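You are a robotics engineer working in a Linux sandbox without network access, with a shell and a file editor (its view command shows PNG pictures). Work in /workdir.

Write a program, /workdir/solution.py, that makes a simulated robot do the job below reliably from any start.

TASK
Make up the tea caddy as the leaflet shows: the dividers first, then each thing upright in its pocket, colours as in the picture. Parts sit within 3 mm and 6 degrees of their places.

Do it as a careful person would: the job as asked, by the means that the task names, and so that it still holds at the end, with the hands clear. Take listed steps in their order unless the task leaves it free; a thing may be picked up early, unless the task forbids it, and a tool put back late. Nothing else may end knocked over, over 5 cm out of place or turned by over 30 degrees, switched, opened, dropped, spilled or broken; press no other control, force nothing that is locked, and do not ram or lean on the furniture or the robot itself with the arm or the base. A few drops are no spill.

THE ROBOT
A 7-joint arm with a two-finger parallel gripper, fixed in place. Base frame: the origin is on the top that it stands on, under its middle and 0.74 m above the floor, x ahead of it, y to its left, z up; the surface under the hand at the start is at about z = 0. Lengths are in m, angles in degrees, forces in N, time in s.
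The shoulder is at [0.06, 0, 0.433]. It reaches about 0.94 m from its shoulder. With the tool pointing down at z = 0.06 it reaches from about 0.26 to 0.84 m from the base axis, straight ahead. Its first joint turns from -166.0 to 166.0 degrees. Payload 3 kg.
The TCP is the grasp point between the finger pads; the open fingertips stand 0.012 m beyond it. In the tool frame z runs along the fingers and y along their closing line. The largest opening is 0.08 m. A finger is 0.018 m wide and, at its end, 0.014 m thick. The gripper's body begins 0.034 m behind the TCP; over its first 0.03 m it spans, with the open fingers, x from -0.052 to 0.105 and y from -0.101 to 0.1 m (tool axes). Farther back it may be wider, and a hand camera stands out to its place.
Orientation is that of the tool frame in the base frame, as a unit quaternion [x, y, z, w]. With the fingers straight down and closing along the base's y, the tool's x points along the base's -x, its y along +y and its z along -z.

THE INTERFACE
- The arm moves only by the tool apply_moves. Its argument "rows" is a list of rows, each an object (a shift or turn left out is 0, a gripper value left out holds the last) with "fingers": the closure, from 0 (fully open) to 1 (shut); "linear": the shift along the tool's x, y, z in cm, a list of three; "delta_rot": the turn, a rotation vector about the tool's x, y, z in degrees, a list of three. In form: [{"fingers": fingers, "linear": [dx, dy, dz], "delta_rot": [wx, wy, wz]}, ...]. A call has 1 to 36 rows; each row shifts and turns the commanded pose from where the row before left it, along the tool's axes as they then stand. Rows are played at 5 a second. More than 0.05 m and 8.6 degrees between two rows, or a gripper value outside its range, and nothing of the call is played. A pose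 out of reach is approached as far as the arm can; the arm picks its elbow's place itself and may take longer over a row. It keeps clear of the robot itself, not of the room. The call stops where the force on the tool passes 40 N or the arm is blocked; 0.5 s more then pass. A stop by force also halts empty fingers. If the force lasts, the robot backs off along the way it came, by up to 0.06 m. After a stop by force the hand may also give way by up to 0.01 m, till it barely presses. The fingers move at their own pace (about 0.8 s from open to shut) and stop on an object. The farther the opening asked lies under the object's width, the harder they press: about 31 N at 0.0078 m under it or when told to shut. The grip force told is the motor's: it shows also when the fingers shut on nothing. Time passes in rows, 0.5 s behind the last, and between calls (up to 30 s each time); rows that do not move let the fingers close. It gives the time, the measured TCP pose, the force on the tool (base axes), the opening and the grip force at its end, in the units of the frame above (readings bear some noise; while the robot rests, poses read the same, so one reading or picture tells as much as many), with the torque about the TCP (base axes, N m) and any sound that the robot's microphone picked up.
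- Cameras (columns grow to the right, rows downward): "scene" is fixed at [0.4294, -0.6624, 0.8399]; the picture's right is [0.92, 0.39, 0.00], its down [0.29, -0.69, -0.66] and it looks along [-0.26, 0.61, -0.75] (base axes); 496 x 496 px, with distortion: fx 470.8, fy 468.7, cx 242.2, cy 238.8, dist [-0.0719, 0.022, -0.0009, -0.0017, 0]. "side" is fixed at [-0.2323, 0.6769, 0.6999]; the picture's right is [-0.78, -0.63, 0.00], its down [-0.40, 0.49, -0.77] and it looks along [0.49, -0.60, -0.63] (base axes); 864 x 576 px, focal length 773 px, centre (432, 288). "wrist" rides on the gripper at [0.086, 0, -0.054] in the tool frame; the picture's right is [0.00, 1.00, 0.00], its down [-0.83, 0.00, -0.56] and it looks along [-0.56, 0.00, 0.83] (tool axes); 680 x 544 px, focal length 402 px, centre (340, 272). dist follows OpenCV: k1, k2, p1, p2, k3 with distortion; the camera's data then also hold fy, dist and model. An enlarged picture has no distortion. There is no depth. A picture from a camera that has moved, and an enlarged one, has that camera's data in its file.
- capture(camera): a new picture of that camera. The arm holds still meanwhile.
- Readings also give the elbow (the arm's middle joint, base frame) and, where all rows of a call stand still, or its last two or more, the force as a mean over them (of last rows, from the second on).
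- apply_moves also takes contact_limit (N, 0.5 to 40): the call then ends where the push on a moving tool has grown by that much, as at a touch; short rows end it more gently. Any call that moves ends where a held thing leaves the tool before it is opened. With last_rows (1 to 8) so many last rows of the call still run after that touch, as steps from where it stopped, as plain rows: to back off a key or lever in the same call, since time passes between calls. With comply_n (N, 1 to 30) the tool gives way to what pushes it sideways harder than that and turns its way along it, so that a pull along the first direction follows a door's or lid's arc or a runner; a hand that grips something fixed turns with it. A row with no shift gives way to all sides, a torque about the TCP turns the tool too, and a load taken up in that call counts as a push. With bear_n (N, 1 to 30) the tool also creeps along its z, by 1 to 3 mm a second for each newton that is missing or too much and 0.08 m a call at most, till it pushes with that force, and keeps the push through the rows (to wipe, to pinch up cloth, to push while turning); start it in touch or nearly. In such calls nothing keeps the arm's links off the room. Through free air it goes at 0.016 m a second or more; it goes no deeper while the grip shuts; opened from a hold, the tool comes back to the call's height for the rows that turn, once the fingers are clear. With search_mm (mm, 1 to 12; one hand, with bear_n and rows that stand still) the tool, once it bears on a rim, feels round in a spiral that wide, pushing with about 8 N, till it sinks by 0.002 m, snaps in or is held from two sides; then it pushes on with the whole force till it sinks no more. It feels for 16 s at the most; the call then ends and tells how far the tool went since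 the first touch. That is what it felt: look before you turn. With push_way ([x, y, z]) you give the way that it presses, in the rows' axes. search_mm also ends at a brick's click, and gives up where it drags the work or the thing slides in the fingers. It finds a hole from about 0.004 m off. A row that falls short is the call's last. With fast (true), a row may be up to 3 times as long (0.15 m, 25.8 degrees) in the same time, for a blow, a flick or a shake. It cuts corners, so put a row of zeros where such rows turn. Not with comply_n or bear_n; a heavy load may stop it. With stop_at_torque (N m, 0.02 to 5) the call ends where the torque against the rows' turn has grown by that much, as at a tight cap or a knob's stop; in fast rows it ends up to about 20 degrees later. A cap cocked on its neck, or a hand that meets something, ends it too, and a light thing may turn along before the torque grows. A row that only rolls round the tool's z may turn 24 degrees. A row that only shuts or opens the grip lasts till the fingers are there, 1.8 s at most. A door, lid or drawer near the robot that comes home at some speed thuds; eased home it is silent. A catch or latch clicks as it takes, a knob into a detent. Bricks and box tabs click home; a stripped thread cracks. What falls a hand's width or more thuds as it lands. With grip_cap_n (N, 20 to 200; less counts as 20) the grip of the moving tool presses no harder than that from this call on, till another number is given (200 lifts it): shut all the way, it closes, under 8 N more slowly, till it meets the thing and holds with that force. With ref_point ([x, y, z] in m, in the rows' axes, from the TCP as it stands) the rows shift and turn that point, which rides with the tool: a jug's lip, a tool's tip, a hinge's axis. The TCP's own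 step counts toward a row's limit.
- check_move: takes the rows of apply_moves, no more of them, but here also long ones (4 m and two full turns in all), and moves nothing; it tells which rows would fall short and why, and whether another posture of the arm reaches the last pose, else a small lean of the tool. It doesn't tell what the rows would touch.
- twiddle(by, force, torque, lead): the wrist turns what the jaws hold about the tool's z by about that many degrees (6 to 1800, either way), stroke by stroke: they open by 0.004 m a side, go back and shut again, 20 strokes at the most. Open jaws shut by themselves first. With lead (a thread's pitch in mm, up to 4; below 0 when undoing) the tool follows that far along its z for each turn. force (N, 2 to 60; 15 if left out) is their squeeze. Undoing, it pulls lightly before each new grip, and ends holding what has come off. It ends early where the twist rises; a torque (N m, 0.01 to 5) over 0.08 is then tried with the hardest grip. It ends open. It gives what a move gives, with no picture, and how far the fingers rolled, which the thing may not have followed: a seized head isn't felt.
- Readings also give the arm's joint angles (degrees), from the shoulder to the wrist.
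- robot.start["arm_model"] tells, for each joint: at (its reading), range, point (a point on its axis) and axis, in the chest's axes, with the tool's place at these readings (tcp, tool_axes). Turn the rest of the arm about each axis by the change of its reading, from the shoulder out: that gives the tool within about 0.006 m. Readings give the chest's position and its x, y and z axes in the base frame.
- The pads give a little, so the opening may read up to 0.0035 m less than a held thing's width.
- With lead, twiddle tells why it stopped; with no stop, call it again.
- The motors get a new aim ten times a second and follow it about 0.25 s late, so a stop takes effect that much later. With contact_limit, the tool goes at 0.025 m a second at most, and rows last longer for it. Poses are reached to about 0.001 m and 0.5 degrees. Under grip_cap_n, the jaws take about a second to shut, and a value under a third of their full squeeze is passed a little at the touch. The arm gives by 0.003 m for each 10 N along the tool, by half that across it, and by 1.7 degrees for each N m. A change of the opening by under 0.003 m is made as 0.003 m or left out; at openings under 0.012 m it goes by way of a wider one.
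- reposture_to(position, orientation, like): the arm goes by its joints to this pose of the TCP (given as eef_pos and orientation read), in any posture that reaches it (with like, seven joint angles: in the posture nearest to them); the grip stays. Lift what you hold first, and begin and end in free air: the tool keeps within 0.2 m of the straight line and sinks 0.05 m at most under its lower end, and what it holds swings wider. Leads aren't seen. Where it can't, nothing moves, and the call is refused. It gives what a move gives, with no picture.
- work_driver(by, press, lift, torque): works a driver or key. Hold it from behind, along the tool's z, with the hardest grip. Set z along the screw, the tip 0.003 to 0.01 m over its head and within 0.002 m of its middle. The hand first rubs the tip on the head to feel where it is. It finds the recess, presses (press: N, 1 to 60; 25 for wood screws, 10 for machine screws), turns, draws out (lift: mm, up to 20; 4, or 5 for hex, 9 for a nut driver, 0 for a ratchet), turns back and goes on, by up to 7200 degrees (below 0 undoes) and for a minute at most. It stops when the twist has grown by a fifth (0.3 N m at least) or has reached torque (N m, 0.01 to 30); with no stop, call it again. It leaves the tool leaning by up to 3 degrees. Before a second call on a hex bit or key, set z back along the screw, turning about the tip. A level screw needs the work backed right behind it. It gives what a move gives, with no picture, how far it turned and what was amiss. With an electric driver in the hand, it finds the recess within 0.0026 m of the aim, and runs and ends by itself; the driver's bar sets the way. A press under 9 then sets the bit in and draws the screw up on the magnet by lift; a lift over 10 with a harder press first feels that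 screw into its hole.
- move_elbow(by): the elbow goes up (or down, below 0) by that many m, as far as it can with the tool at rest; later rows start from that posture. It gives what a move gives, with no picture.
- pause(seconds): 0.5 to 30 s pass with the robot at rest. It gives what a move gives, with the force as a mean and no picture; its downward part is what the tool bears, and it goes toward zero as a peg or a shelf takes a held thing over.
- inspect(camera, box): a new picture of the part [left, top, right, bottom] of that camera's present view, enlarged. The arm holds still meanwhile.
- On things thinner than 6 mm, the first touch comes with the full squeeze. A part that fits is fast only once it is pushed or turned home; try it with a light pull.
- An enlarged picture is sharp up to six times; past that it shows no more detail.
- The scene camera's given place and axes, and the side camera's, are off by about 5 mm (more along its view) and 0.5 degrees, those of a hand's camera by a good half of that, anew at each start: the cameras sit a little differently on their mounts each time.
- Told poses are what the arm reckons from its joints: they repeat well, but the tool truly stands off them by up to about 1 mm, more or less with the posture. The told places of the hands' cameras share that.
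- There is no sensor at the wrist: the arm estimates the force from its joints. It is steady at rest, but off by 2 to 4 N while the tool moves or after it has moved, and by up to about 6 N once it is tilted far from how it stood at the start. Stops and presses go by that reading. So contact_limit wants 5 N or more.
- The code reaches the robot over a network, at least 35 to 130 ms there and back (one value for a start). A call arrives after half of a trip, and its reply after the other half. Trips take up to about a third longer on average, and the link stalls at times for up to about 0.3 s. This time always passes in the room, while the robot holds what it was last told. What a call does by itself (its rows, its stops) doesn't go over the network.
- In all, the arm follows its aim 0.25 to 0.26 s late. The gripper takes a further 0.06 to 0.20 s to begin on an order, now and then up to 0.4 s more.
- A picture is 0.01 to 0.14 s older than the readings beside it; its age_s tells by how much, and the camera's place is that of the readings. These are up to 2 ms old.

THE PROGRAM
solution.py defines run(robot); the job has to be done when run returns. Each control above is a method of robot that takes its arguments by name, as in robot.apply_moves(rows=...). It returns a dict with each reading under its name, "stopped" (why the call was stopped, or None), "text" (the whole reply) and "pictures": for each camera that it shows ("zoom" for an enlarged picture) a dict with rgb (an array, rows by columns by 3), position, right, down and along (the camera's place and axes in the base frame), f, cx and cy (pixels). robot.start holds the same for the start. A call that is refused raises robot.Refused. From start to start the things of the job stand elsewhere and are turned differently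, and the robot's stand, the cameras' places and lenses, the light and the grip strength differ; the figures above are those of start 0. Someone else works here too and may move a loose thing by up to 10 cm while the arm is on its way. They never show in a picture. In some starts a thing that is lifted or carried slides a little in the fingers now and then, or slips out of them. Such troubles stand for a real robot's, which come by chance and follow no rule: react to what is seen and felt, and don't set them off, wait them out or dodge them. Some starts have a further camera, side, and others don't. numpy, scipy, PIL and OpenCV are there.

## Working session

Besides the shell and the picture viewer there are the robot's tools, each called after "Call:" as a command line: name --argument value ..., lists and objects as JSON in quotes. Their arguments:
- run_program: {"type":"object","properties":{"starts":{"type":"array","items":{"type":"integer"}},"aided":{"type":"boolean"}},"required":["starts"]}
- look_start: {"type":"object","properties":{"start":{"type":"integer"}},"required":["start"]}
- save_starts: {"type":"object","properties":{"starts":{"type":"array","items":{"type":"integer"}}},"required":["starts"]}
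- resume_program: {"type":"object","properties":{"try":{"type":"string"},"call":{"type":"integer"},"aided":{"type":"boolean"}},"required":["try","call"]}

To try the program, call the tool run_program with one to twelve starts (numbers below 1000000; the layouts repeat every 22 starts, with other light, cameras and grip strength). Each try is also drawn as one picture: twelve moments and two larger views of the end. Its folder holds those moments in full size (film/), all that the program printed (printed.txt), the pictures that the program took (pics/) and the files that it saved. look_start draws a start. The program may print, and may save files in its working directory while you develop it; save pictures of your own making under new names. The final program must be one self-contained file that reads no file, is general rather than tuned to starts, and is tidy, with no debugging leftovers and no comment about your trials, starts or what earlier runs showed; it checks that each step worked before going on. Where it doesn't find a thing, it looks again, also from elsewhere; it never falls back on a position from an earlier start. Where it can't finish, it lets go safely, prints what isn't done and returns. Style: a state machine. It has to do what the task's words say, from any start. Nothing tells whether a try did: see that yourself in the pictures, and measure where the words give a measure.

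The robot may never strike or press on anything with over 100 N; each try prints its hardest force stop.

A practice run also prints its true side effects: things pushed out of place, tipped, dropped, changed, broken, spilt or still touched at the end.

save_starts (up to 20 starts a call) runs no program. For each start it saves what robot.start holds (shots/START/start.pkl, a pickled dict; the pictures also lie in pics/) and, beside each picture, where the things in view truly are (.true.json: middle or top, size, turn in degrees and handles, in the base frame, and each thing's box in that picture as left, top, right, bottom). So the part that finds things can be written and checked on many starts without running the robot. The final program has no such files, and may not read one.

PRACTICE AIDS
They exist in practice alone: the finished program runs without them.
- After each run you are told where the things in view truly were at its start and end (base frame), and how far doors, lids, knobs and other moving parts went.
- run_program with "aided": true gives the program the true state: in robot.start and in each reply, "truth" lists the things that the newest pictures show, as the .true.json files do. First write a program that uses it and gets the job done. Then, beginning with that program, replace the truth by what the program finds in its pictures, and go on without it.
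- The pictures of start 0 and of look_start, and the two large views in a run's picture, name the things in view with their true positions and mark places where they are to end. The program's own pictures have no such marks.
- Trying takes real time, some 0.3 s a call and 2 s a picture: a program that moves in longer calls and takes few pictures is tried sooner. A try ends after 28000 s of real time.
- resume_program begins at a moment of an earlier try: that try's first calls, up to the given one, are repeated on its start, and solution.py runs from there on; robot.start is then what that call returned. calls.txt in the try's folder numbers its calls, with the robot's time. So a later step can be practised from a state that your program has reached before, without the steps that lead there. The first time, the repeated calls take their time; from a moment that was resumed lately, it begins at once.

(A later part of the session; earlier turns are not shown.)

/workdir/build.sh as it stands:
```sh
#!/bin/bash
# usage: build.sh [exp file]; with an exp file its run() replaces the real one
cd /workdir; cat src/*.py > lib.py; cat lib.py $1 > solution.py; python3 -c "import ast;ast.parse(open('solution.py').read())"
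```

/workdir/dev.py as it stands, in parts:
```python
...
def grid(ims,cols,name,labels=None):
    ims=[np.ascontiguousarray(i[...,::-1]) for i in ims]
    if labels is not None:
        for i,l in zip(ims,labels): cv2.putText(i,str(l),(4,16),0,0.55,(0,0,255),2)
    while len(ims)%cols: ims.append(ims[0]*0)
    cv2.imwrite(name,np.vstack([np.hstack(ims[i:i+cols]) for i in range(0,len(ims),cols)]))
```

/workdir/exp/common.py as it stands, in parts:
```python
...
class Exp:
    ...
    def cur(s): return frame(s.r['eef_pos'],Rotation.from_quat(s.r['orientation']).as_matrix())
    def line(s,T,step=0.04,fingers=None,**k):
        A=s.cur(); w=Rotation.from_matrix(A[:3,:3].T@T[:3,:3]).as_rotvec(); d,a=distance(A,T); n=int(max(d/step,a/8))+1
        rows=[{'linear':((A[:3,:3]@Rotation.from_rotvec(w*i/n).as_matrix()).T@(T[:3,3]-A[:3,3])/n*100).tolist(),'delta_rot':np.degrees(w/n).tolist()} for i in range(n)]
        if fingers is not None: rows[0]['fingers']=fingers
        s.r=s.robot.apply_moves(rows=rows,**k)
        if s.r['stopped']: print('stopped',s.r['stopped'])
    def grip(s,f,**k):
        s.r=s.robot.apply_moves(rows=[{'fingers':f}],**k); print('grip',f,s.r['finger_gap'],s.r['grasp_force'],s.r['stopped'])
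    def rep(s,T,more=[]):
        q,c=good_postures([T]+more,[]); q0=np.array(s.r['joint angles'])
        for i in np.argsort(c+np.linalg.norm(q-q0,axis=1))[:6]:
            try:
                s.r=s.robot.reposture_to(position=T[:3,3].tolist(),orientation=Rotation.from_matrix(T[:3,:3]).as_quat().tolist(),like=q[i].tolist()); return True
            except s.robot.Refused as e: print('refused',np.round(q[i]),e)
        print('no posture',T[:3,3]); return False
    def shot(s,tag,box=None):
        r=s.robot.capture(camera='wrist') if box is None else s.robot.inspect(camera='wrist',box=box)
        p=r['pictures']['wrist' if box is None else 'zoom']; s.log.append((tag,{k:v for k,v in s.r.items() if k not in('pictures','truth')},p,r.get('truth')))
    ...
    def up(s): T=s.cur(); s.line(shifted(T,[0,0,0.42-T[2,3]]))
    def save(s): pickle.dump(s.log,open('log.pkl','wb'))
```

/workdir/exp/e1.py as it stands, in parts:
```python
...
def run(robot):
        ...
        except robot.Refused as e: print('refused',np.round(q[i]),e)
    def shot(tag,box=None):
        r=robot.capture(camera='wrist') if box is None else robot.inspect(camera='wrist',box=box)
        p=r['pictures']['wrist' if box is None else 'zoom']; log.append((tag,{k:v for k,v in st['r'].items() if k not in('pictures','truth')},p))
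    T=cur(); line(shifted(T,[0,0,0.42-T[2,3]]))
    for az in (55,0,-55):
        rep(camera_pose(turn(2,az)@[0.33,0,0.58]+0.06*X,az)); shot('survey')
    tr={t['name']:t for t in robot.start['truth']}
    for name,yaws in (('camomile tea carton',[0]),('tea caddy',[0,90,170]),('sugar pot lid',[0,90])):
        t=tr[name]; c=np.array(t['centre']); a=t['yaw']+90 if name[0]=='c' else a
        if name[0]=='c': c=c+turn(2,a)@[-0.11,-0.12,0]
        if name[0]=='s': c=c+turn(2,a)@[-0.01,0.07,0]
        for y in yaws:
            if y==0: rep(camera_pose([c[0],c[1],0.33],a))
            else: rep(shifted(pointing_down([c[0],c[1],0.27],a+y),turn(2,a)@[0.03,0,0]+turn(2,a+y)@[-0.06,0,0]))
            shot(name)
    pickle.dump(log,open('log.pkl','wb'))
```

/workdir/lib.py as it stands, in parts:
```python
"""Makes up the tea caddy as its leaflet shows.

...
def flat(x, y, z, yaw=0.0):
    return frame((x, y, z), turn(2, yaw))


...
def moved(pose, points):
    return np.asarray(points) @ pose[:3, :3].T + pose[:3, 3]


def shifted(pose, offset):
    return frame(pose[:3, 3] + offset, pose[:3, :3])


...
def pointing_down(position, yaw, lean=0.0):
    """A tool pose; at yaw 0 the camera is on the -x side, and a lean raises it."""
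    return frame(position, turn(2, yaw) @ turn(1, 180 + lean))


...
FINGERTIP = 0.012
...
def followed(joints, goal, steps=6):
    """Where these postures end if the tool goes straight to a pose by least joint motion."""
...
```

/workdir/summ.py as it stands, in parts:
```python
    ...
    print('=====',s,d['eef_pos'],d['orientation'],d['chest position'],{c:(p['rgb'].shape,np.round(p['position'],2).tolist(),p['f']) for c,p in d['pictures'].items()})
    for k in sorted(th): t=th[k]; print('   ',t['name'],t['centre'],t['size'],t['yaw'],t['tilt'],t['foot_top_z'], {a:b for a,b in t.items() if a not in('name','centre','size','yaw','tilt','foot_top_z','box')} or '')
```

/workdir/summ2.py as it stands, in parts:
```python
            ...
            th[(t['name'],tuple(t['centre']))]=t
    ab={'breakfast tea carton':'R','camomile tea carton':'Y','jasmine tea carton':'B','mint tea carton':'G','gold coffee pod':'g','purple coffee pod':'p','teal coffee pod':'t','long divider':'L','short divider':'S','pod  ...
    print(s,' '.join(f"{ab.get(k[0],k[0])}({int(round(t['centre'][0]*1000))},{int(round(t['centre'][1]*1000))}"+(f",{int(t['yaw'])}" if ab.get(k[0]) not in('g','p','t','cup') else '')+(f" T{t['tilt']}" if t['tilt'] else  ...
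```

View /workdir/v/a.png

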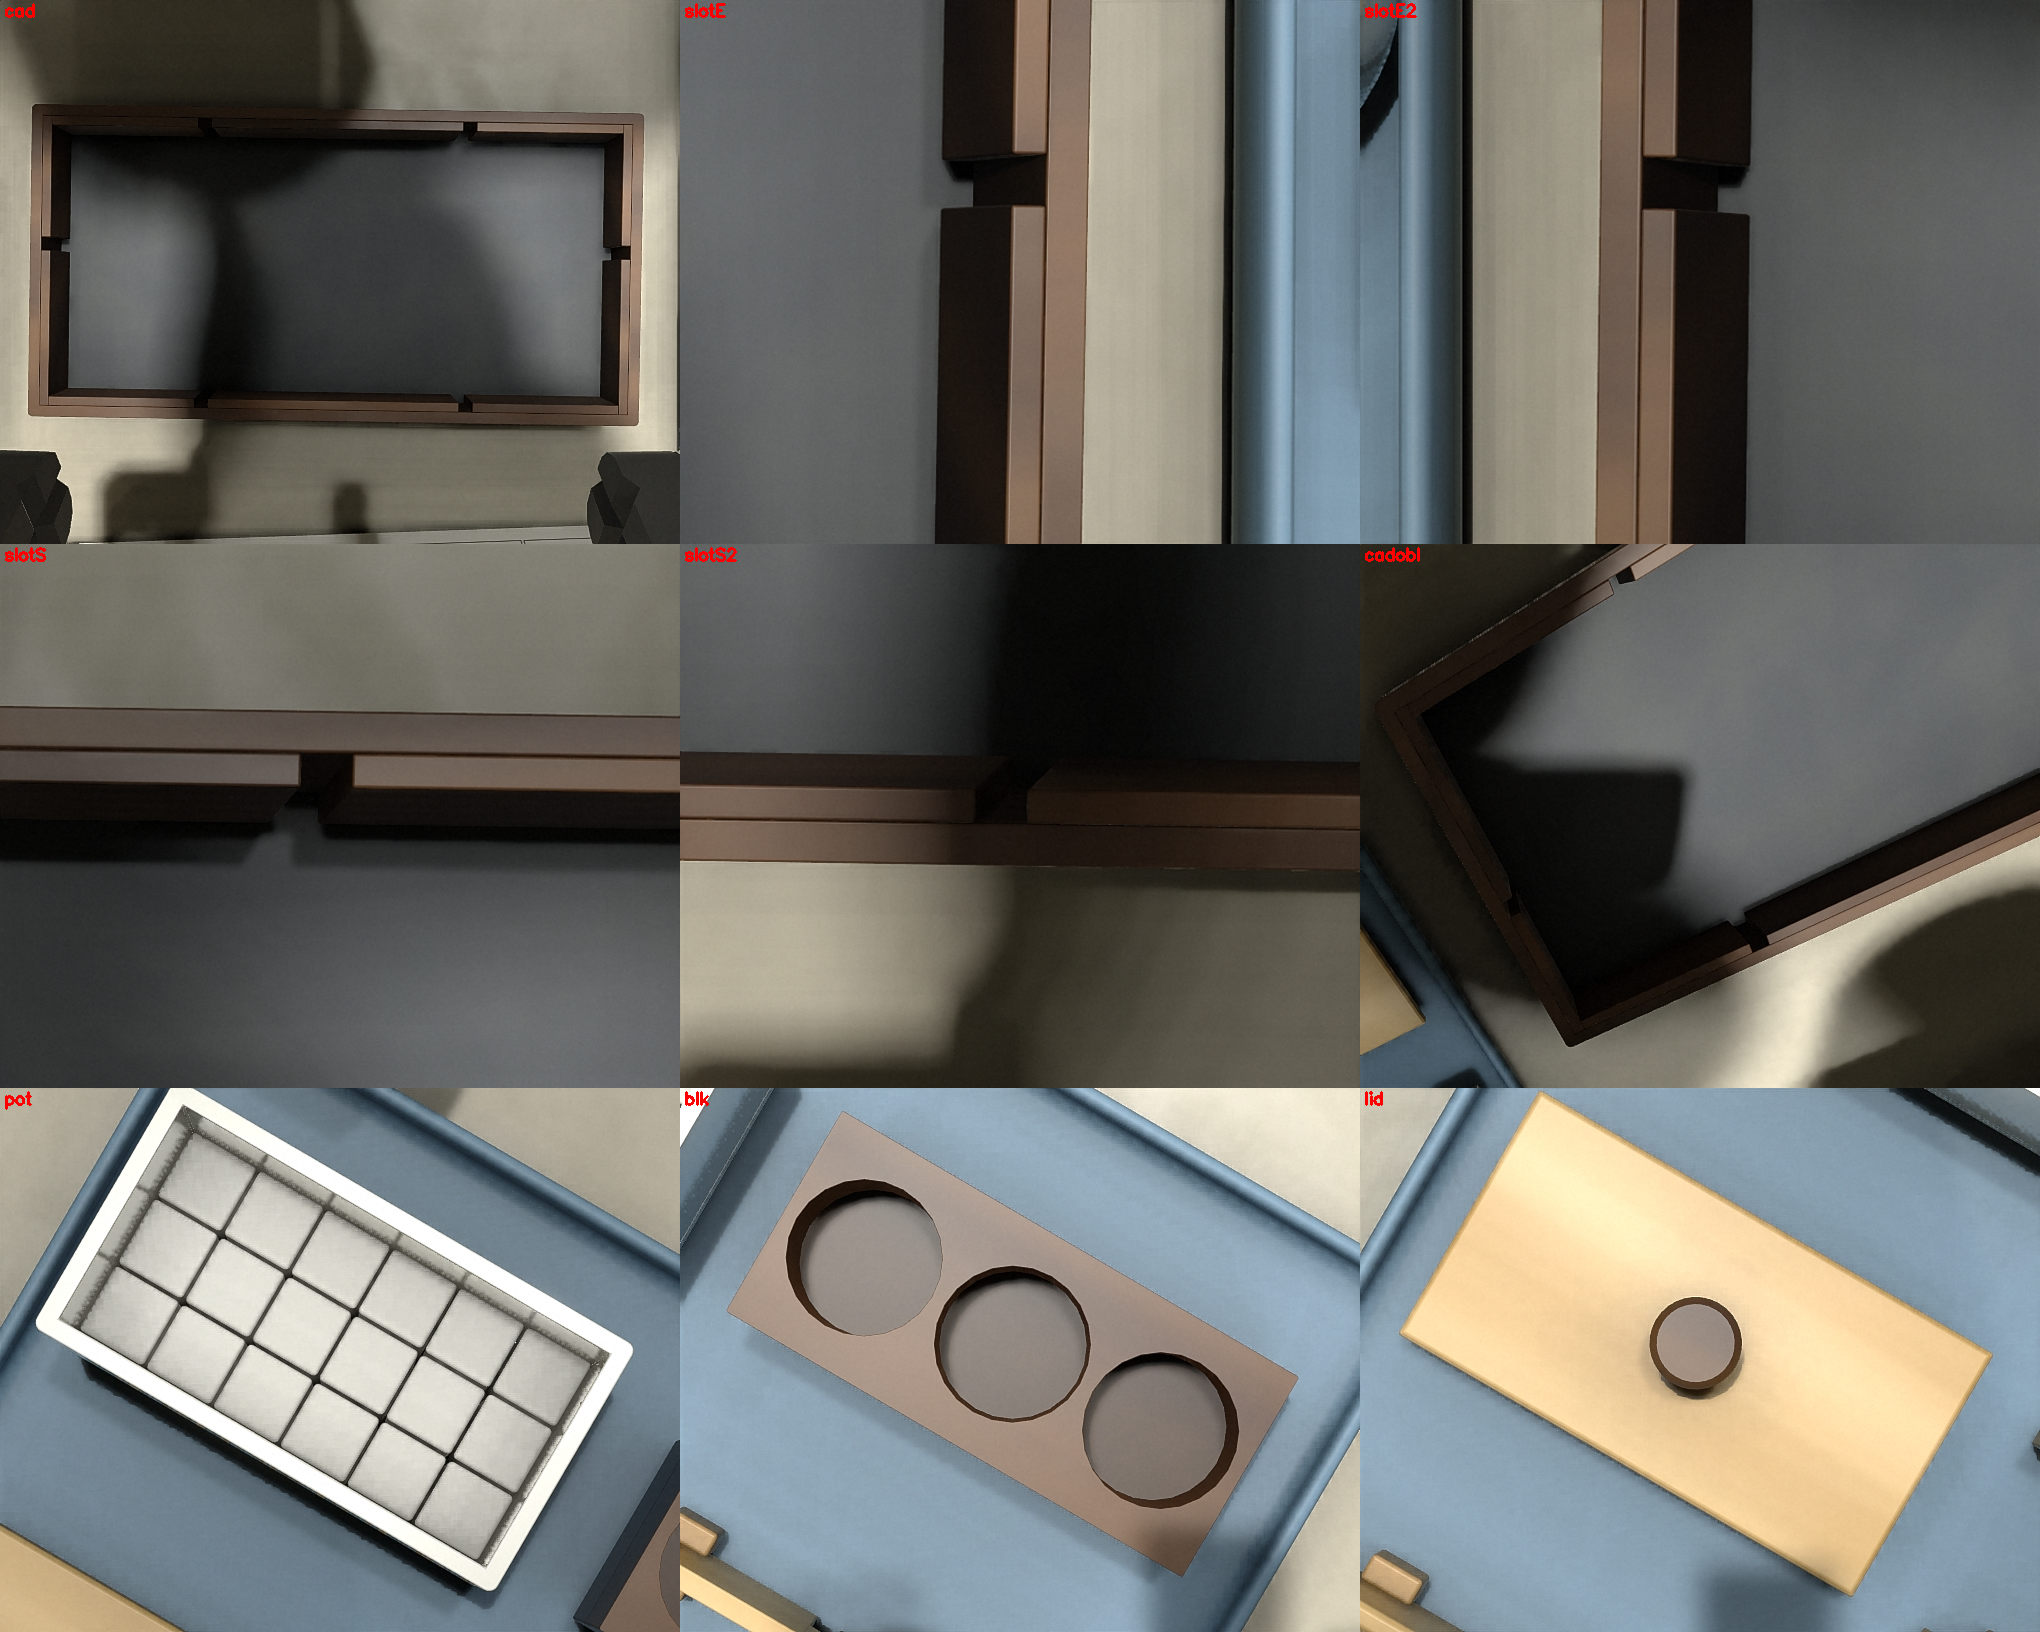

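View /workdir/v/b.png

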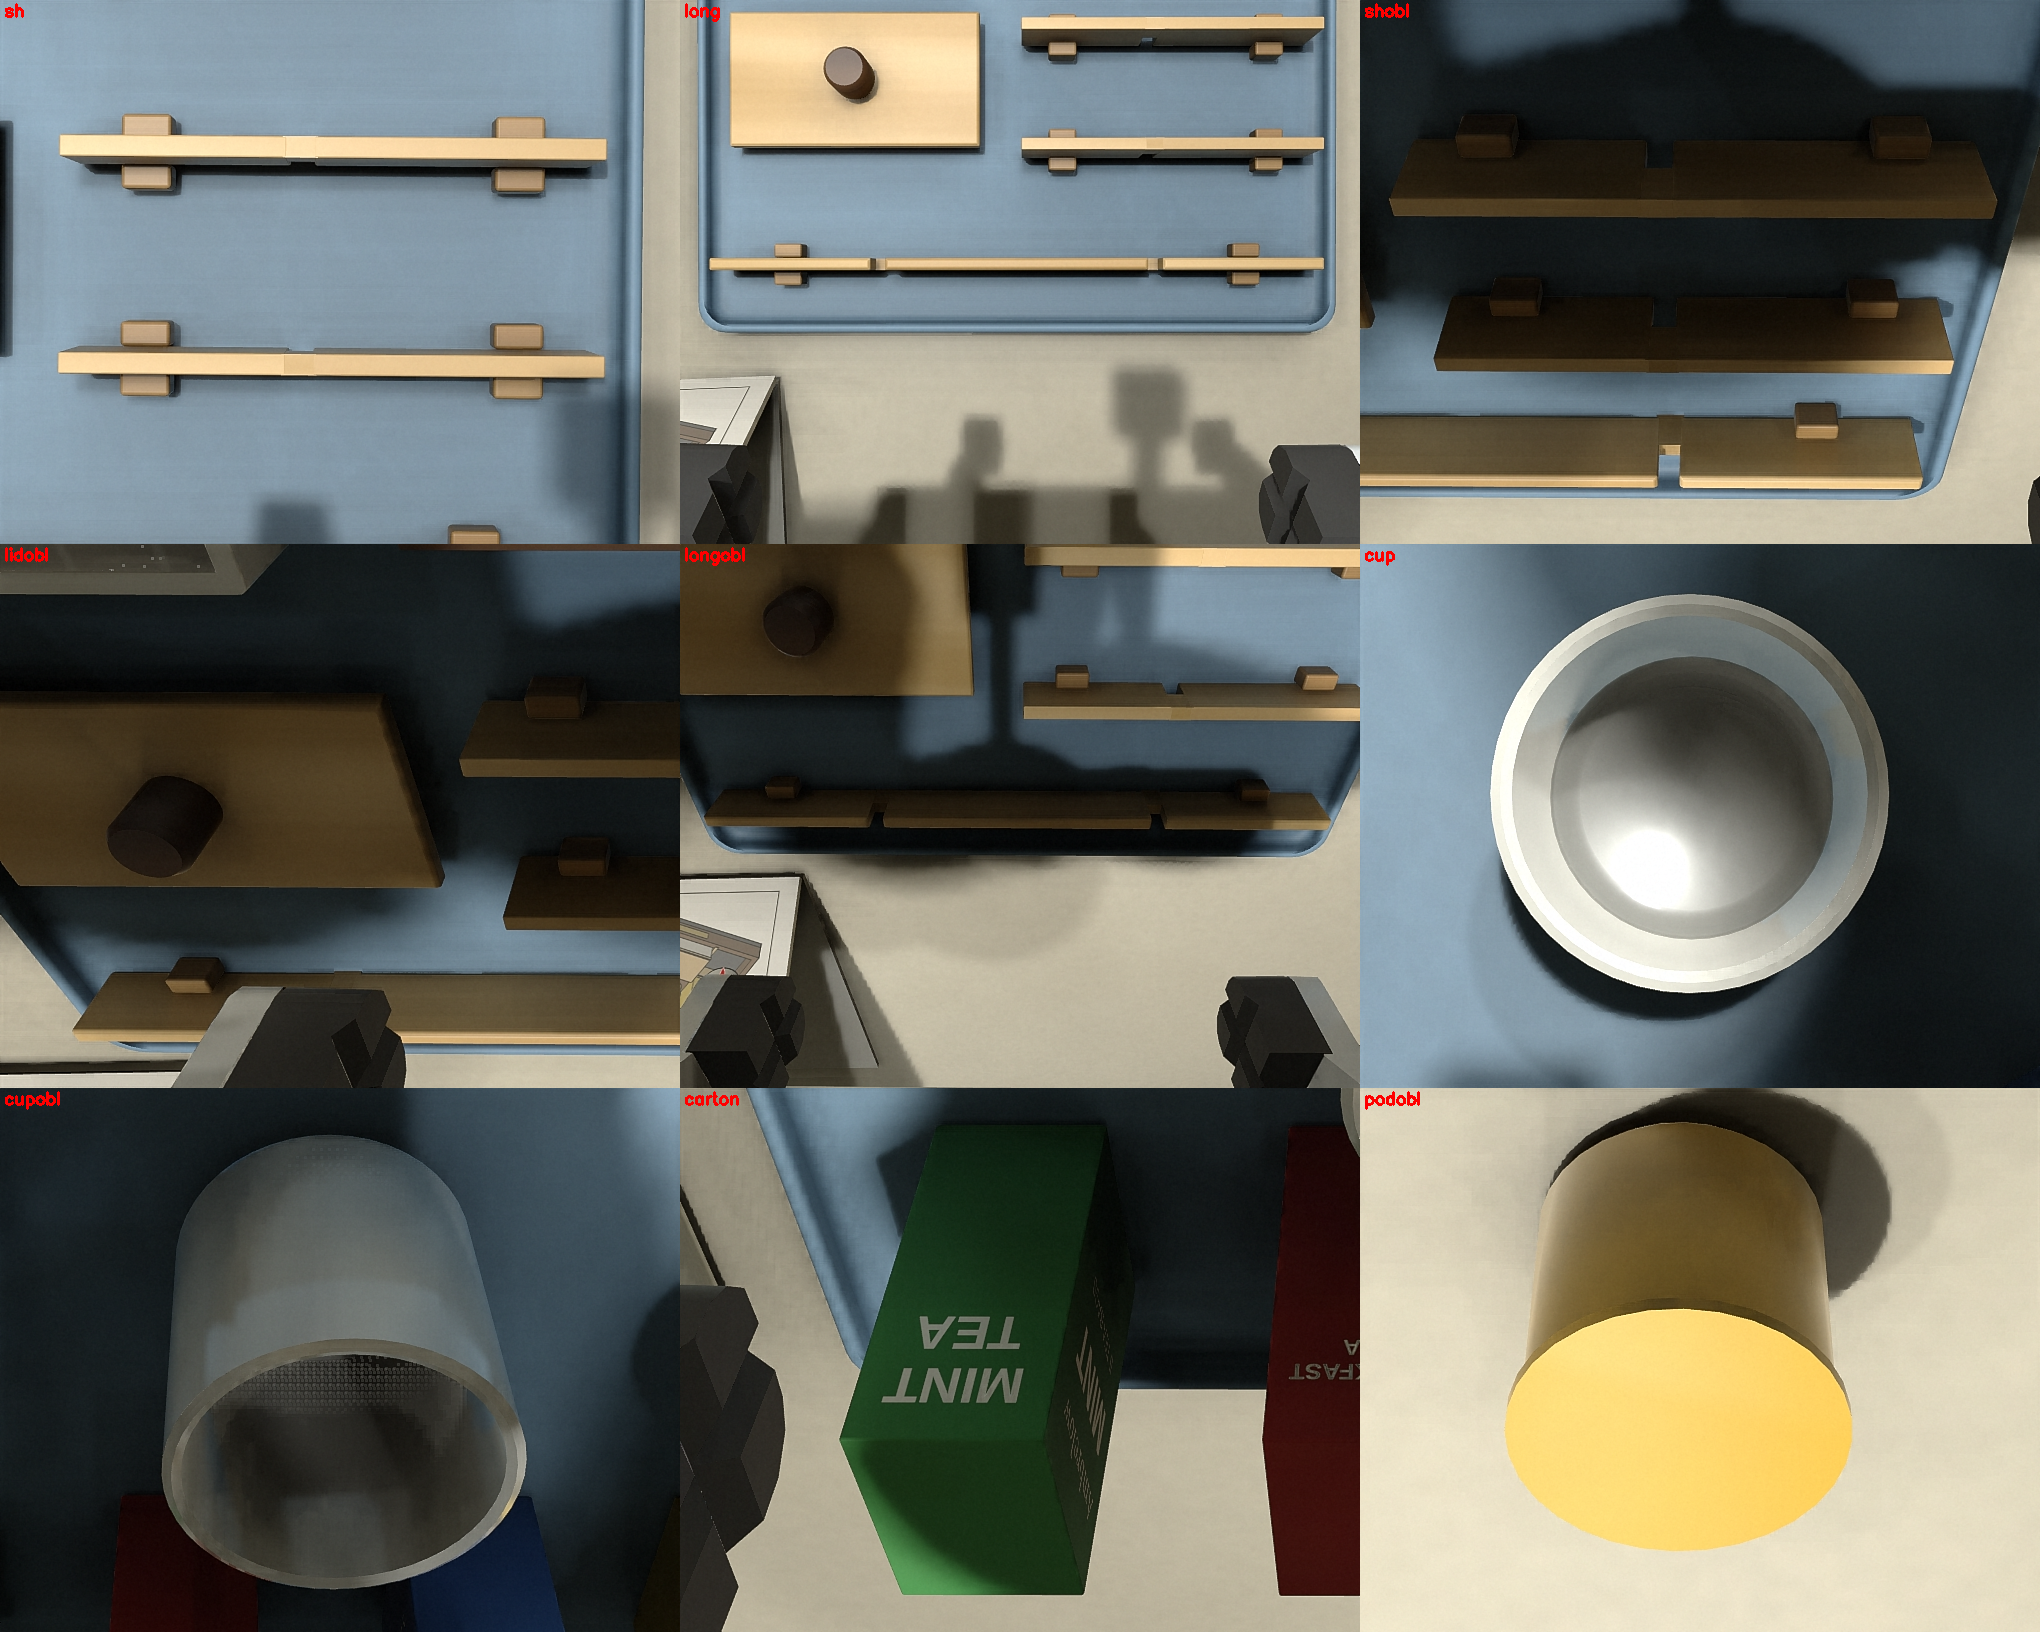

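```bash
cd /workdir
cat > exp/e3.py <<'E'
def run(robot):
    e=Exp(robot); e.up()
    def tru(n):
        r=robot.capture(camera='scene'); print('   ',[(t['centre'],t['yaw'],t['tilt'],t['foot_top_z']) for t in r['truth'] if t['name']==n])
    def err(T):
        C=e.cur(); print('   err',np.round((C[:3,3]-T[:3,3])*1000,1),np.round(np.degrees(Rotation.from_matrix(C[:3,:3]@T[:3,:3].T).as_rotvec()),2),e.r['wrist_force'],e.r['moment'],e.r['finger_gap'],e.r['grasp_force'])
    # pot, fingers opened inside
    G=pointing_down([0.21,0.285,0.044-0.007+FINGERTIP],0); H=shifted(G,0.08*Z)
    e.rep(H,[G]); err(H); e.grip(0.2); e.line(H); err(H); e.line(H); err(H)
    for d in ([0.3,0,0],[0.3,0,0],[-0.3,0,0],[-0.3,0,0]):
        e.r=robot.apply_moves(rows=[{'linear':[x/10 for x in d]}]); err(H)
    for d in (0.2,0.2,-0.2,-0.2):
        e.r=robot.apply_moves(rows=[{'delta_rot':[0,0,d]}]); err(H)
    e.line(G,contact_limit=6); err(G); e.shot('in'); e.grip(0); err(G); e.line(H); err(H); e.shot('pot'); tru('sugar pot')
    e.line(shifted(H,[0.1,0.1,0.05])); e.line(H); tru('sugar pot')
    e.line(shifted(G,-0.003*Z),contact_limit=6); err(G); e.grip(0.2); 
    e.grip(0.3); e.line(shifted(G,-0.02*Z),step=0.004,contact_limit=5); err(G); e.line(H); tru('sugar pot')
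    # pot by its end wall
    G=pointing_down([0.21,0.285+0.052,0.044-0.007+FINGERTIP],0); H=shifted(G,0.08*Z)
    e.line(H,fingers=0.8); e.line(G,contact_limit=6); e.grip(1); err(G); e.line(H); err(H); e.shot('potwall'); tru('sugar pot')
    e.line(G,contact_limit=6); e.grip(0.8); e.line(H)
    # block by its holes
    G=pointing_down([0.21,0.417,0.038-0.009+FINGERTIP],0); H=shifted(G,0.08*Z)
    e.line(H,fingers=1-0.056/0.08); e.line(shifted(G,-0.02*Z),contact_limit=5); err(G); e.line(G); e.grip(1); err(G); e.line(H); e.shot('blk'); tru('pod block')
    e.line(G,contact_limit=6); e.grip(1-0.056/0.08); e.line(shifted(H,0.05*Z))
    # long divider
    G=pointing_down([0.39,0.355,0.026-0.012+FINGERTIP],90); H=shifted(G,0.08*Z)
    e.rep(H,[G]); e.grip(0.7); e.line(G,contact_limit=6); e.grip(1); err(G); e.shot('long0'); e.line(H); err(H); e.shot('long'); tru('long divider')
    e.line(G,contact_limit=6); e.grip(0.7); e.line(shifted(H,0.1*Z))
    # drag the caddy by its back wall
    C=flat(0.282,0.048,0,-87)
    G=pointing_down(moved(C,[0,0.064,0.032]),93); H=shifted(G,0.1*Z)
    e.rep(H,[G]); e.line(G,contact_limit=6); e.grip(1); err(G); G2=shifted(G,0.07*X); e.line(G2,contact_limit=25); err(G2); e.grip(0.7); e.line(shifted(G2,0.12*Z)); tru('tea caddy')
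    e.save()
E
cat exp/common.py exp/e3.py > /tmp/e.py; ./build.sh /tmp/e.py
```

```text
(no output)
```

Call:
run_program --starts '[0]' --aided true

```text
start 0: the program ran to its end; ended at 97 s after 65 calls; force stops 1, the hardest at 40 N; side effects: none; picture: runs/008_start0/film.png
truly, at the start (base frame, m): tea caddy middle [0.282, 0.048, 0.016], turned -87.0 degrees; long divider middle [0.39, 0.355, 0.015], turned -90.0 degrees; sugar pot lid middle [0.31, 0.285, 0.018], turned -90.0 degrees; short divider middle [0.34, 0.42, 0.015], turned -90.0 degrees; short divider middle [0.29, 0.42, 0.015], turned -90.0 degrees; purple coffee pod middle [0.375, -0.364, 0.02], turned 89.0 degrees; gold coffee pod middle [0.102, -0.414, 0.016], turned -68.0 degrees; teal coffee pod middle [0.134, -0.297, 0.016], turned -96.0 degrees; sugar pot middle [0.21, 0.285, 0.024], turned -90.0 degrees; pod block middle [0.21, 0.417, 0.021], turned -90.0 degrees; tea cup middle [0.269, -0.15, 0.035], turned -18.0 degrees; tea cup middle [0.273, -0.26, 0.035], turned -90.0 degrees; mint tea carton middle [0.276, -0.336, 0.036], turned 84.0 degrees; breakfast tea carton middle [0.188, -0.327, 0.036], turned -164.0 degrees; camomile tea carton middle [0.37, -0.159, 0.036], turned -90.0 degrees; jasmine tea carton middle [0.37, -0.223, 0.036], turned -90.0 degrees
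truly, at the end (base frame, m): tea caddy middle [0.329, 0.048, 0.016], turned -87.0 degrees; long divider middle [0.39, 0.355, 0.015], turned -90.0 degrees; sugar pot lid middle [0.31, 0.285, 0.018], turned -90.0 degrees; short divider middle [0.34, 0.42, 0.015], turned -90.0 degrees; short divider middle [0.29, 0.42, 0.015], turned -90.0 degrees; purple coffee pod middle [0.375, -0.364, 0.02], turned 89.0 degrees; gold coffee pod middle [0.102, -0.414, 0.016], turned -68.0 degrees; teal coffee pod middle [0.134, -0.297, 0.016], turned -96.0 degrees; sugar pot middle [0.211, 0.285, 0.024], turned -90.0 degrees; pod block middle [0.211, 0.417, 0.021], turned -90.0 degrees; tea cup middle [0.269, -0.15, 0.035], turned -18.0 degrees; tea cup middle [0.273, -0.26, 0.035], turned -90.0 degrees; mint tea carton middle [0.276, -0.336, 0.036], turned 84.0 degrees; breakfast tea carton middle [0.188, -0.327, 0.036], turned -164.0 degrees; camomile tea carton middle [0.37, -0.159, 0.036], turned -90.0 degrees; jasmine tea carton middle [0.37, -0.223, 0.036], turned -90.0 degrees
, 0.123])]
    [([0.211, 0.284, 0.103], -90.0, 1, [0.083, 0.124])]
stopped stopped in row 3: the force on the tool changed by as much as was asked; the commanded pose now lies on the row's line, as far along as the tool got
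   err [0.2 1.1 0.2] [-0.23 -0.34 -0.23] [-1.4, -0.1, -1.4] [-0.04, -0.23, 0.06] 0.0736 0.1
grip 0.2 0.0634 0.1 None
grip 0.3 0.0564 0.1 None
stopped stopped in row 4: the force on the tool changed by as much as was asked; the commanded pose now lies on the row's line, as far along as the tool got
   err [ 0.5  0.1 -6. ] [-0.    0.11  0.23] [0.7, 1.0, -1.2] [0.14, -0.21, 0.07] 0.0564 0.1
    [([0.211, 0.286, 0.024], -90.0, 0, [0.004, 0.044])]
grip 1 0.0039 31.4 None
   err [0.5 0.8 0.3] [ 0.11 -0.23  0.11] [-1.6, 0.3, -1.5] [-0.07, -0.28, 0.04] 0.0039 31.4
   err [0.  0.  0.3] [0.34 0.34 0.11] [0.9, 0.0, -4.3] [0.25, -0.03, -0.01] 0.0039 30.7
    [([0.21, 0.285, 0.103], -90.0, 1, [0.081, 0.124])]
stopped stopped in row 3: the force on the tool changed by as much as was asked; the commanded pose now lies on the row's line, as far along as the tool got
grip 0.8 0.0159 0.0 None
stopped stopped in row 2: the force on the tool changed by as much as was asked; the commanded pose now lies on the row's line, as far along as the tool got
   err [-0.1 -0.4 30.8] [-0.11 -0.34 -0.11] [1.3, 1.2, -1.9] [-0.07, -0.12, 0.09] 0.0559 0.0
grip 1 0.0382 31.0 None
   err [ 0.   0.4 -0.2] [ 0.23  0.46 -0.11] [1.3, -0.6, -4.7] [0.14, -0.17, 0.0] 0.0382 31.0
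    [([0.21, 0.417, 0.101], -90.0, 0, [0.084, 0.118])]
stopped stopped in row 2: the force on the tool changed by as much as was asked; the commanded pose now lies on the row's line, as far along as the tool got
grip 0.30000000000000004 0.0559 0.1 None
grip 0.7 0.0239 0.1 None
grip 1 0.0042 31.2 None
   err [-0.6 -0.2 -0.1] [ 0.16 -0.    0.  ] [2.2, 0.2, -0.8] [-0.04, -0.06, -0.16] 0.0042 31.2
   err [ 0.3  0.3 -0.1] [-0.41  0.08  0.  ] [-0.7, -1.5, -2.8] [0.2, -0.07, 0.1] 0.0042 31.4
    [([0.39, 0.355, 0.095], -90.0, 0, [0.083, 0.107])]
grip 0.7 0.0242 0.0 None
grip 1 0.0088 31.4 None
   err [ 0.5 -0.3 -0.7] [-0.08  0.08 -0.08] [1.0, 1.7, -2.4] [-0.3, 0.17, -0.22] 0.0088 31.4
stopped stopped in row 2: the force on the tool passed its limit at 40 N (the readings are from after the stop); the commanded pose is now the measured one
   err [-23.5  -0.    0.2] [-0.16 -0.   -0.25] [-0.1, -4.1, -0.5] [0.37, -0.24, -0.06] 0.0091 30.8
grip 0.7 0.0239 0.1 None
    [([0.329, 0.048, 0.016], -87.0, 0, [0.0, 0.032])]
```

```bash
cd /workdir; head -24 runs/$(ls runs | tail -1)/printed.txt; python3 - <<'E'
from dev import *
L=pickle.load(open(sorted(glob.glob('runs/*/log.pkl'))[-1],'rb'))
grid([cv2.resize(l[2]['rgb'],None,fx=.75,fy=.75,interpolation=cv2.INTER_AREA) for l in L],3,'v/a.png',[l[0] for l in L])
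E
```

```text
   err [-0.5  0.   0.4] [-0.11  0.11 -0.11] [0.1, 1.3, -2.3] [0.0, -0.01, 0.02] 0.0801 0.1
grip 0.2 0.064 0.1 None
   err [ 0.6  0.6 -0.7] [-0.11  0.11 -0.11] [0.5, 3.1, -1.8] [-0.15, -0.04, 0.09] 0.064 0.1
   err [-0.3 -0.1  0.4] [ 0.11 -0.34  0.46] [0.9, 1.4, -2.4] [-0.07, -0.01, -0.21] 0.064 0.0
   err [-0.3 -0.1  0.3] [-0.   -0.34  0.46] [0.8, 1.4, -2.4] [-0.08, -0.01, -0.21] 0.064 0.0
   err [-1.1 -0.5  0.3] [ 0.11 -0.34  0.46] [2.6, 1.8, -1.8] [-0.03, 0.08, -0.01] 0.064 0.0
   err [-0.2 -0.1  0.3] [-0.   -0.34  0.46] [-0.5, -0.4, -2.3] [0.09, -0.24, -0.05] 0.064 0.1
   err [-0.2 -0.2  0.3] [ 0.11 -0.34  0.46] [-0.4, -0.4, -2.3] [0.09, -0.23, -0.06] 0.064 0.1
   err [-0.2 -0.2  0.2] [ 0.11 -0.46 -0.11] [0.1, 0.6, -1.5] [0.01, -0.1, -0.06] 0.064 0.1
   err [-0.2 -0.2  0.2] [ 0.11 -0.46 -0.11] [0.1, 0.6, -1.6] [0.01, -0.1, -0.05] 0.064 0.0
   err [-0.2 -0.2  0.2] [ 0.11 -0.46 -0.11] [0.1, 0.7, -1.6] [0.0, -0.1, -0.07] 0.064 0.1
   err [-0.2 -0.2  0.2] [ 0.11 -0.46 -0.11] [0.1, 0.6, -1.6] [0.0, -0.1, -0.06] 0.064 0.0
   err [-0.2 -0.1  0. ] [-0.    0.11  0.46] [-1.5, -0.3, -1.6] [0.12, -0.19, 0.13] 0.064 0.0
grip 0 0.0736 0.0 None
   err [ 0.  -0.3  0.2] [-0.    0.11  0.46] [-0.6, -0.7, -2.0] [0.28, -0.16, 0.14] 0.0736 0.0
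   err [-0.6 -0.1 -1.2] [-0.23  0.23 -0.23] [2.5, 1.2, -4.2] [0.06, 0.06, -0.05] 0.0736 0.0
    [([0.21, 0.285, 0.103], -91.0, 0, [0.083, 0.123])]
    [([0.211, 0.284, 0.103], -90.0, 1, [0.083, 0.124])]
stopped stopped in row 3: the force on the tool changed by as much as was asked; the commanded pose now lies on the row's line, as far along as the tool got
   err [0.2 1.1 0.2] [-0.23 -0.34 -0.23] [-1.4, -0.1, -1.4] [-0.04, -0.23, 0.06] 0.0736 0.1
grip 0.2 0.0634 0.1 None
grip 0.3 0.0564 0.1 None
stopped stopped in row 4: the force on the tool changed by as much as was asked; the commanded pose now lies on the row's line, as far along as the tool got
   err [ 0.5  0.1 -6. ] [-0.    0.11  0.23] [0.7, 1.0, -1.2] [0.14, -0.21, 0.07] 0.0564 0.1
```

View /workdir/v/a.png

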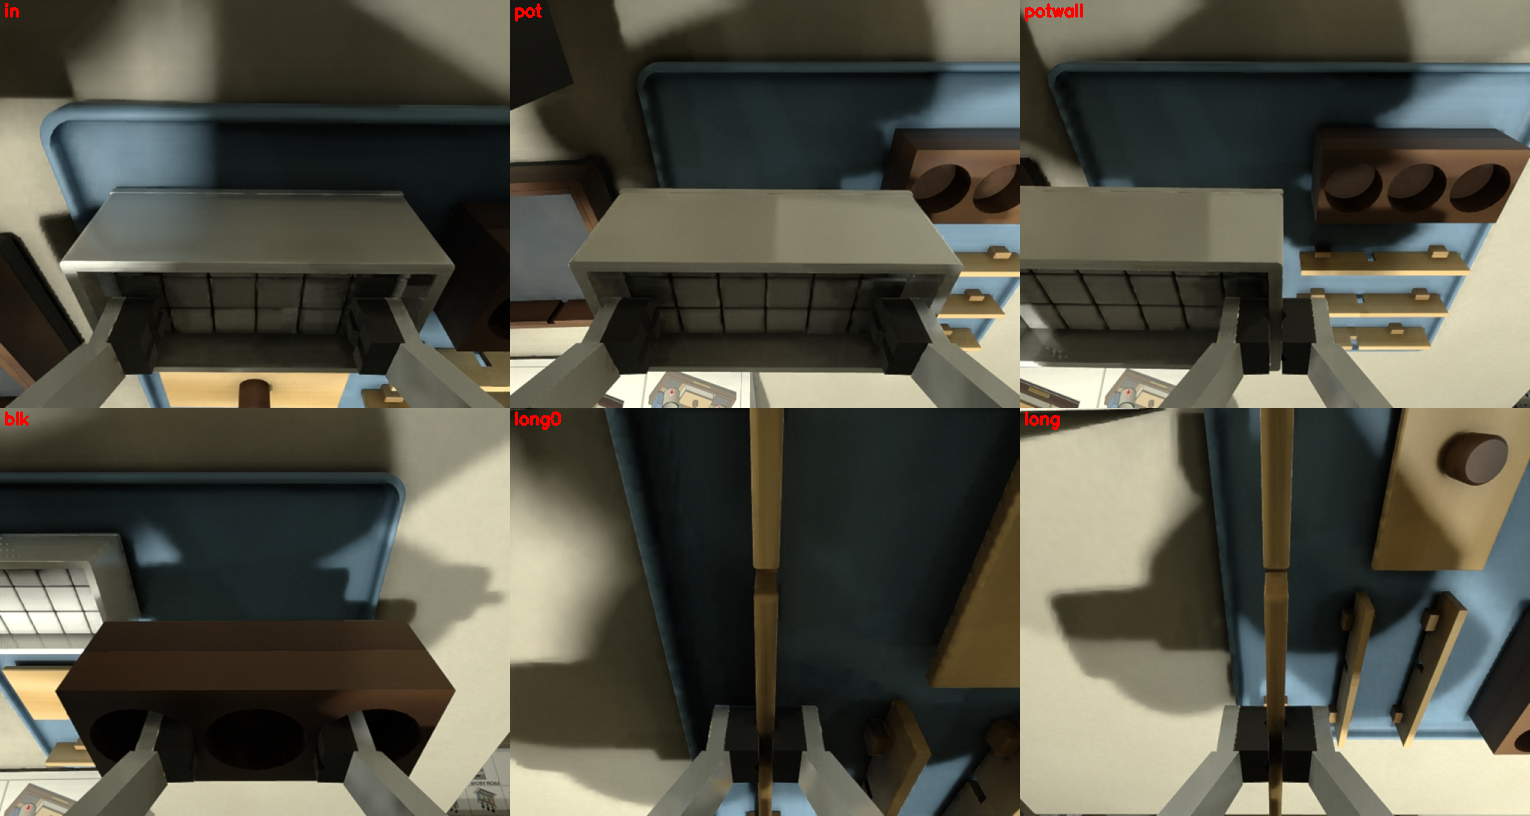

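```bash
cd /workdir
cat > exp/e4.py <<'E'
def run(robot):
    e=Exp(robot); e.up()
    G=pointing_down([0.29,0.05,0.06],93); H=shifted(G,0.08*Z)
    e.rep(H,[G]); e.line(G); print(e.r['joint angles'])
    def err():
        C=e.cur(); return np.r_[(C[:3,3]-G[:3,3])*1000,np.degrees(Rotation.from_matrix(C[:3,:3]@G[:3,:3].T).as_rotvec())]
    def seq(name,steps,k):
        out=[]
        for s in steps:
            row={'linear':[0,0,0],'delta_rot':[0,0,0]}
            if k<3: row['linear']=(G[:3,:3].T@np.eye(3)[k]*s/10).tolist()
            else: row['delta_rot']=(G[:3,:3].T@np.eye(3)[k-3]*s).tolist()
            e.r=robot.apply_moves(rows=[row]); out.append(err())
        out=np.array(out); print(name,' '.join('%.2f'%v for v in out[:,k]),'| span',np.round(np.ptp(out,axis=0),1))
    print(np.round(err(),2))
    seq('yaw',[0.1]*12+[-0.1]*16+[0]*3+[0.1]*4,5)
    seq('x',[0.2]*10+[-0.2]*14+[0]*3+[0.2]*4,0)
    seq('y',[0.2]*10+[-0.2]*14+[0]*3+[0.2]*4,1)
    seq('rx',[0.1]*10+[-0.1]*14+[0.1]*4,3)
    for amp in (2,1):
      for t in range(3):
        rows=[];prev=0
        for a in [amp,-0.7*amp,0.45*amp,-0.3*amp,0.2*amp,0]:
            rows.append({'delta_rot':[0,0,(a-prev)*(-1)**t]}); prev=a
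        e.r=robot.apply_moves(rows=rows); print('dither',amp,np.round(err(),2))
    for i in range(4):
        e.r=robot.apply_moves(rows=[{'linear':[0,0,0.2]}]); print('down',np.round(err(),2),e.r['wrist_force'])
    for i in range(3):
        e.r=robot.apply_moves(rows=[{'linear':[0,0,-0.1]}]*8); print('up8',np.round(err(),2),e.r['wrist_force'])
        e.r=robot.apply_moves(rows=[{'linear':[0,0,0.1]}]*8); print('down8',np.round(err(),2),e.r['wrist_force'])
    e.r=robot.pause(seconds=3); print('pause',np.round(err(),2),e.r['text'])
E
cat exp/common.py exp/e4.py > /tmp/e.py; ./build.sh /tmp/e.py
```

```text
(no output)
```

Call:
run_program --starts '[0]'

```text
start 0: the program ran to its end; ended at 140 s after 145 calls; force stops 0; side effects: none; picture: runs/009_start0/film.png
truly, at the start (base frame, m): tea caddy middle [0.282, 0.048, 0.016], turned -87.0 degrees; long divider middle [0.39, 0.355, 0.015], turned -90.0 degrees; sugar pot lid middle [0.31, 0.285, 0.018], turned -90.0 degrees; short divider middle [0.34, 0.42, 0.015], turned -90.0 degrees; short divider middle [0.29, 0.42, 0.015], turned -90.0 degrees; purple coffee pod middle [0.375, -0.364, 0.02], turned 89.0 degrees; gold coffee pod middle [0.102, -0.414, 0.016], turned -68.0 degrees; teal coffee pod middle [0.134, -0.297, 0.016], turned -96.0 degrees; sugar pot middle [0.21, 0.285, 0.024], turned -90.0 degrees; pod block middle [0.21, 0.417, 0.021], turned -90.0 degrees; tea cup middle [0.269, -0.15, 0.035], turned -18.0 degrees; tea cup middle [0.273, -0.26, 0.035], turned -90.0 degrees; mint tea carton middle [0.276, -0.336, 0.036], turned 84.0 degrees; breakfast tea carton middle [0.188, -0.327, 0.036], turned -164.0 degrees; camomile tea carton middle [0.37, -0.159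, 0.036], turned -90.0 degrees; jasmine tea carton middle [0.37, -0.223, 0.036], turned -90.0 degrees
truly, at the end (base frame, m): tea caddy middle [0.282, 0.048, 0.016], turned -87.0 degrees; long divider middle [0.39, 0.355, 0.015], turned -90.0 degrees; sugar pot lid middle [0.31, 0.285, 0.018], turned -90.0 degrees; short divider middle [0.34, 0.42, 0.015], turned -90.0 degrees; short divider middle [0.29, 0.42, 0.015], turned -90.0 degrees; purple coffee pod middle [0.375, -0.364, 0.02], turned 89.0 degrees; gold coffee pod middle [0.102, -0.414, 0.016], turned -68.0 degrees; teal coffee pod middle [0.134, -0.297, 0.016], turned -96.0 degrees; sugar pot middle [0.21, 0.285, 0.024], turned -90.0 degrees; pod block middle [0.21, 0.417, 0.021], turned -90.0 degrees; tea cup middle [0.269, -0.15, 0.035], turned -18.0 degrees; tea cup middle [0.273, -0.26, 0.035], turned -90.0 degrees; mint tea carton middle [0.276, -0.336, 0.036], turned 84.0 degrees; breakfast tea carton middle [0.188, -0.327, 0.036], turned -164.0 degrees; camomile tea carton middle [0.37, -0.159, 0.036], turned -90.0 degrees; jasmine tea carton middle [0.37, -0.223, 0.036], turned -90.0 degrees
[-5.2, 32.6, 3.8, 150.7, -143.4, 3.7, 48.5]
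[ 0.3   0.    0.3  -0.09  0.24 -0.  ]
yaw -0.00 -0.00 -0.00 0.49 0.49 0.49 0.49 0.49 0.97 0.97 0.97 0.97 0.97 0.97 0.97 0.97 0.97 0.49 0.49 0.49 0.49 0.49 -0.00 -0.00 -0.00 -0.00 -0.57 -0.57 -0.57 -0.57 -0.57 -0.57 -0.57 0.08 -0.00 | span [0.3 0.1 0.3 0.1 0.1 1.5]
x 0.40 0.40 0.40 1.10 1.00 1.10 1.10 1.10 2.20 2.20 2.20 2.20 2.20 2.20 1.20 1.30 1.30 1.30 1.30 -0.40 -0.40 -0.40 -0.40 -0.40 -0.40 -0.40 -0.40 -0.40 -0.40 -0.40 -0.40 | span [2.6 1.  0.3 0.1 0.1 0. ]
y 0.20 0.20 0.20 0.20 1.10 1.10 1.10 1.10 2.00 1.90 1.90 1.90 1.30 1.40 1.40 1.40 0.40 0.40 0.40 0.40 0.40 -0.50 -0.50 -0.50 -0.50 -0.50 -0.50 -0.50 -0.50 -0.50 0.40 | span [1.1 2.5 0.7 0.1 0.1 0. ]
rx -0.09 -0.09 -0.09 -0.09 0.40 0.32 0.32 0.81 0.81 0.81 0.81 0.81 0.81 0.32 0.32 0.32 0.32 0.32 -0.09 -0.09 -0.09 -0.09 -0.57 -0.57 -0.57 -0.57 -0.17 -0.17 | span [0.4 0.8 0.5 1.4 0.3 0.2]
dither 2 [ 0.3   0.   -0.2  -0.17  0.32  0.08]
dither 2 [ 0.4  -0.1  -0.4  -0.17  0.16  0.08]
dither 2 [ 0.5  -0.1  -0.6  -0.17  0.16 -0.08]
dither 1 [ 0.6  -0.1  -0.7  -0.17  0.16 -0.  ]
dither 1 [ 0.7  -0.1  -0.7  -0.25  0.24  0.08]
dither 1 [ 0.6  -0.1  -0.2  -0.25  0.24  0.08]
down [ 0.5   0.   -2.1  -0.17  0.16  0.08] [0.1, 0.2, -2.6]
down [ 0.3   0.1  -4.4  -0.17  0.16  0.08] [0.8, 1.4, -3.1]
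down [ 0.3   0.1  -6.3  -0.17  0.16  0.08] [0.2, -0.5, -1.8]
down [ 0.4   0.   -8.4  -0.25  0.24  0.08] [-0.2, 0.3, -1.9]
up8 [ 0.3   0.1  -0.4  -0.25  0.24  0.08] [-0.3, 0.5, -2.8]
down8 [-0.1  -0.6  -8.2  -0.25  0.24  0.08] [0.7, 1.4, -1.9]
up8 [ 0.3  -0.2  -0.1  -0.25  0.24  0.08] [1.9, -0.8, -3.4]
down8 [ 0.3  -0.3  -8.1  -0.25  0.24  0.08] [1.5, 0.8, -0.7]
up8 [ 0.5  -0.1  -0.3  -0.25  0.24  0.08] [1.0, -0.5, -3.5]
down8 [-0.1  -0.2  -7.8  -0.25  0.24  0.08] [0.4, -0.2, -1.4]
pause [-0.1  -0.1  -7.7  -0.25  0.24  0.08] t: 140.2
eef_pos: [0.2899, 0.0499, 0.0523]
orientation: [0.726, -0.688, 0.0, 0.003]
wrist_force: [0.4, -0.2, -1.3]
mean force: [0.43, -0.18, -1.33]
moment: [0.17, 0.03, -0.12]
finger_gap: 0.0801
grasp_force: 0.1
joint angles: [-8.1, 34.3, 5.8, 150.5, -142.0, 5.6, 45.7]
elbow: [0.3041, -0.026, 0.6481]
chest position: [-0.0002, 0.0001, 0.4331]
chest axes: [[1.0, 0.0, 0.0], [0.0, 1.0, 0.0], [0.0, 0.0, 1.0]]
```

```bash
cd /workdir; head -8 runs/$(ls runs | tail -1)/printed.txt
```

```text
[-5.2, 32.6, 3.8, 150.7, -143.4, 3.7, 48.5]
[ 0.3   0.    0.3  -0.09  0.24 -0.  ]
yaw -0.00 -0.00 -0.00 0.49 0.49 0.49 0.49 0.49 0.97 0.97 0.97 0.97 0.97 0.97 0.97 0.97 0.97 0.49 0.49 0.49 0.49 0.49 -0.00 -0.00 -0.00 -0.00 -0.57 -0.57 -0.57 -0.57 -0.57 -0.57 -0.57 0.08 -0.00 | span [0.3 0.1 0.3 0.1 0.1 1.5]
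x 0.40 0.40 0.40 1.10 1.00 1.10 1.10 1.10 2.20 2.20 2.20 2.20 2.20 2.20 1.20 1.30 1.30 1.30 1.30 -0.40 -0.40 -0.40 -0.40 -0.40 -0.40 -0.40 -0.40 -0.40 -0.40 -0.40 -0.40 | span [2.6 1.  0.3 0.1 0.1 0. ]
y 0.20 0.20 0.20 0.20 1.10 1.10 1.10 1.10 2.00 1.90 1.90 1.90 1.30 1.40 1.40 1.40 0.40 0.40 0.40 0.40 0.40 -0.50 -0.50 -0.50 -0.50 -0.50 -0.50 -0.50 -0.50 -0.50 0.40 | span [1.1 2.5 0.7 0.1 0.1 0. ]
rx -0.09 -0.09 -0.09 -0.09 0.40 0.32 0.32 0.81 0.81 0.81 0.81 0.81 0.81 0.32 0.32 0.32 0.32 0.32 -0.09 -0.09 -0.09 -0.09 -0.57 -0.57 -0.57 -0.57 -0.17 -0.17 | span [0.4 0.8 0.5 1.4 0.3 0.2]
dither 2 [ 0.3   0.   -0.2  -0.17  0.32  0.08]
dither 2 [ 0.4  -0.1  -0.4  -0.17  0.16  0.08]
```

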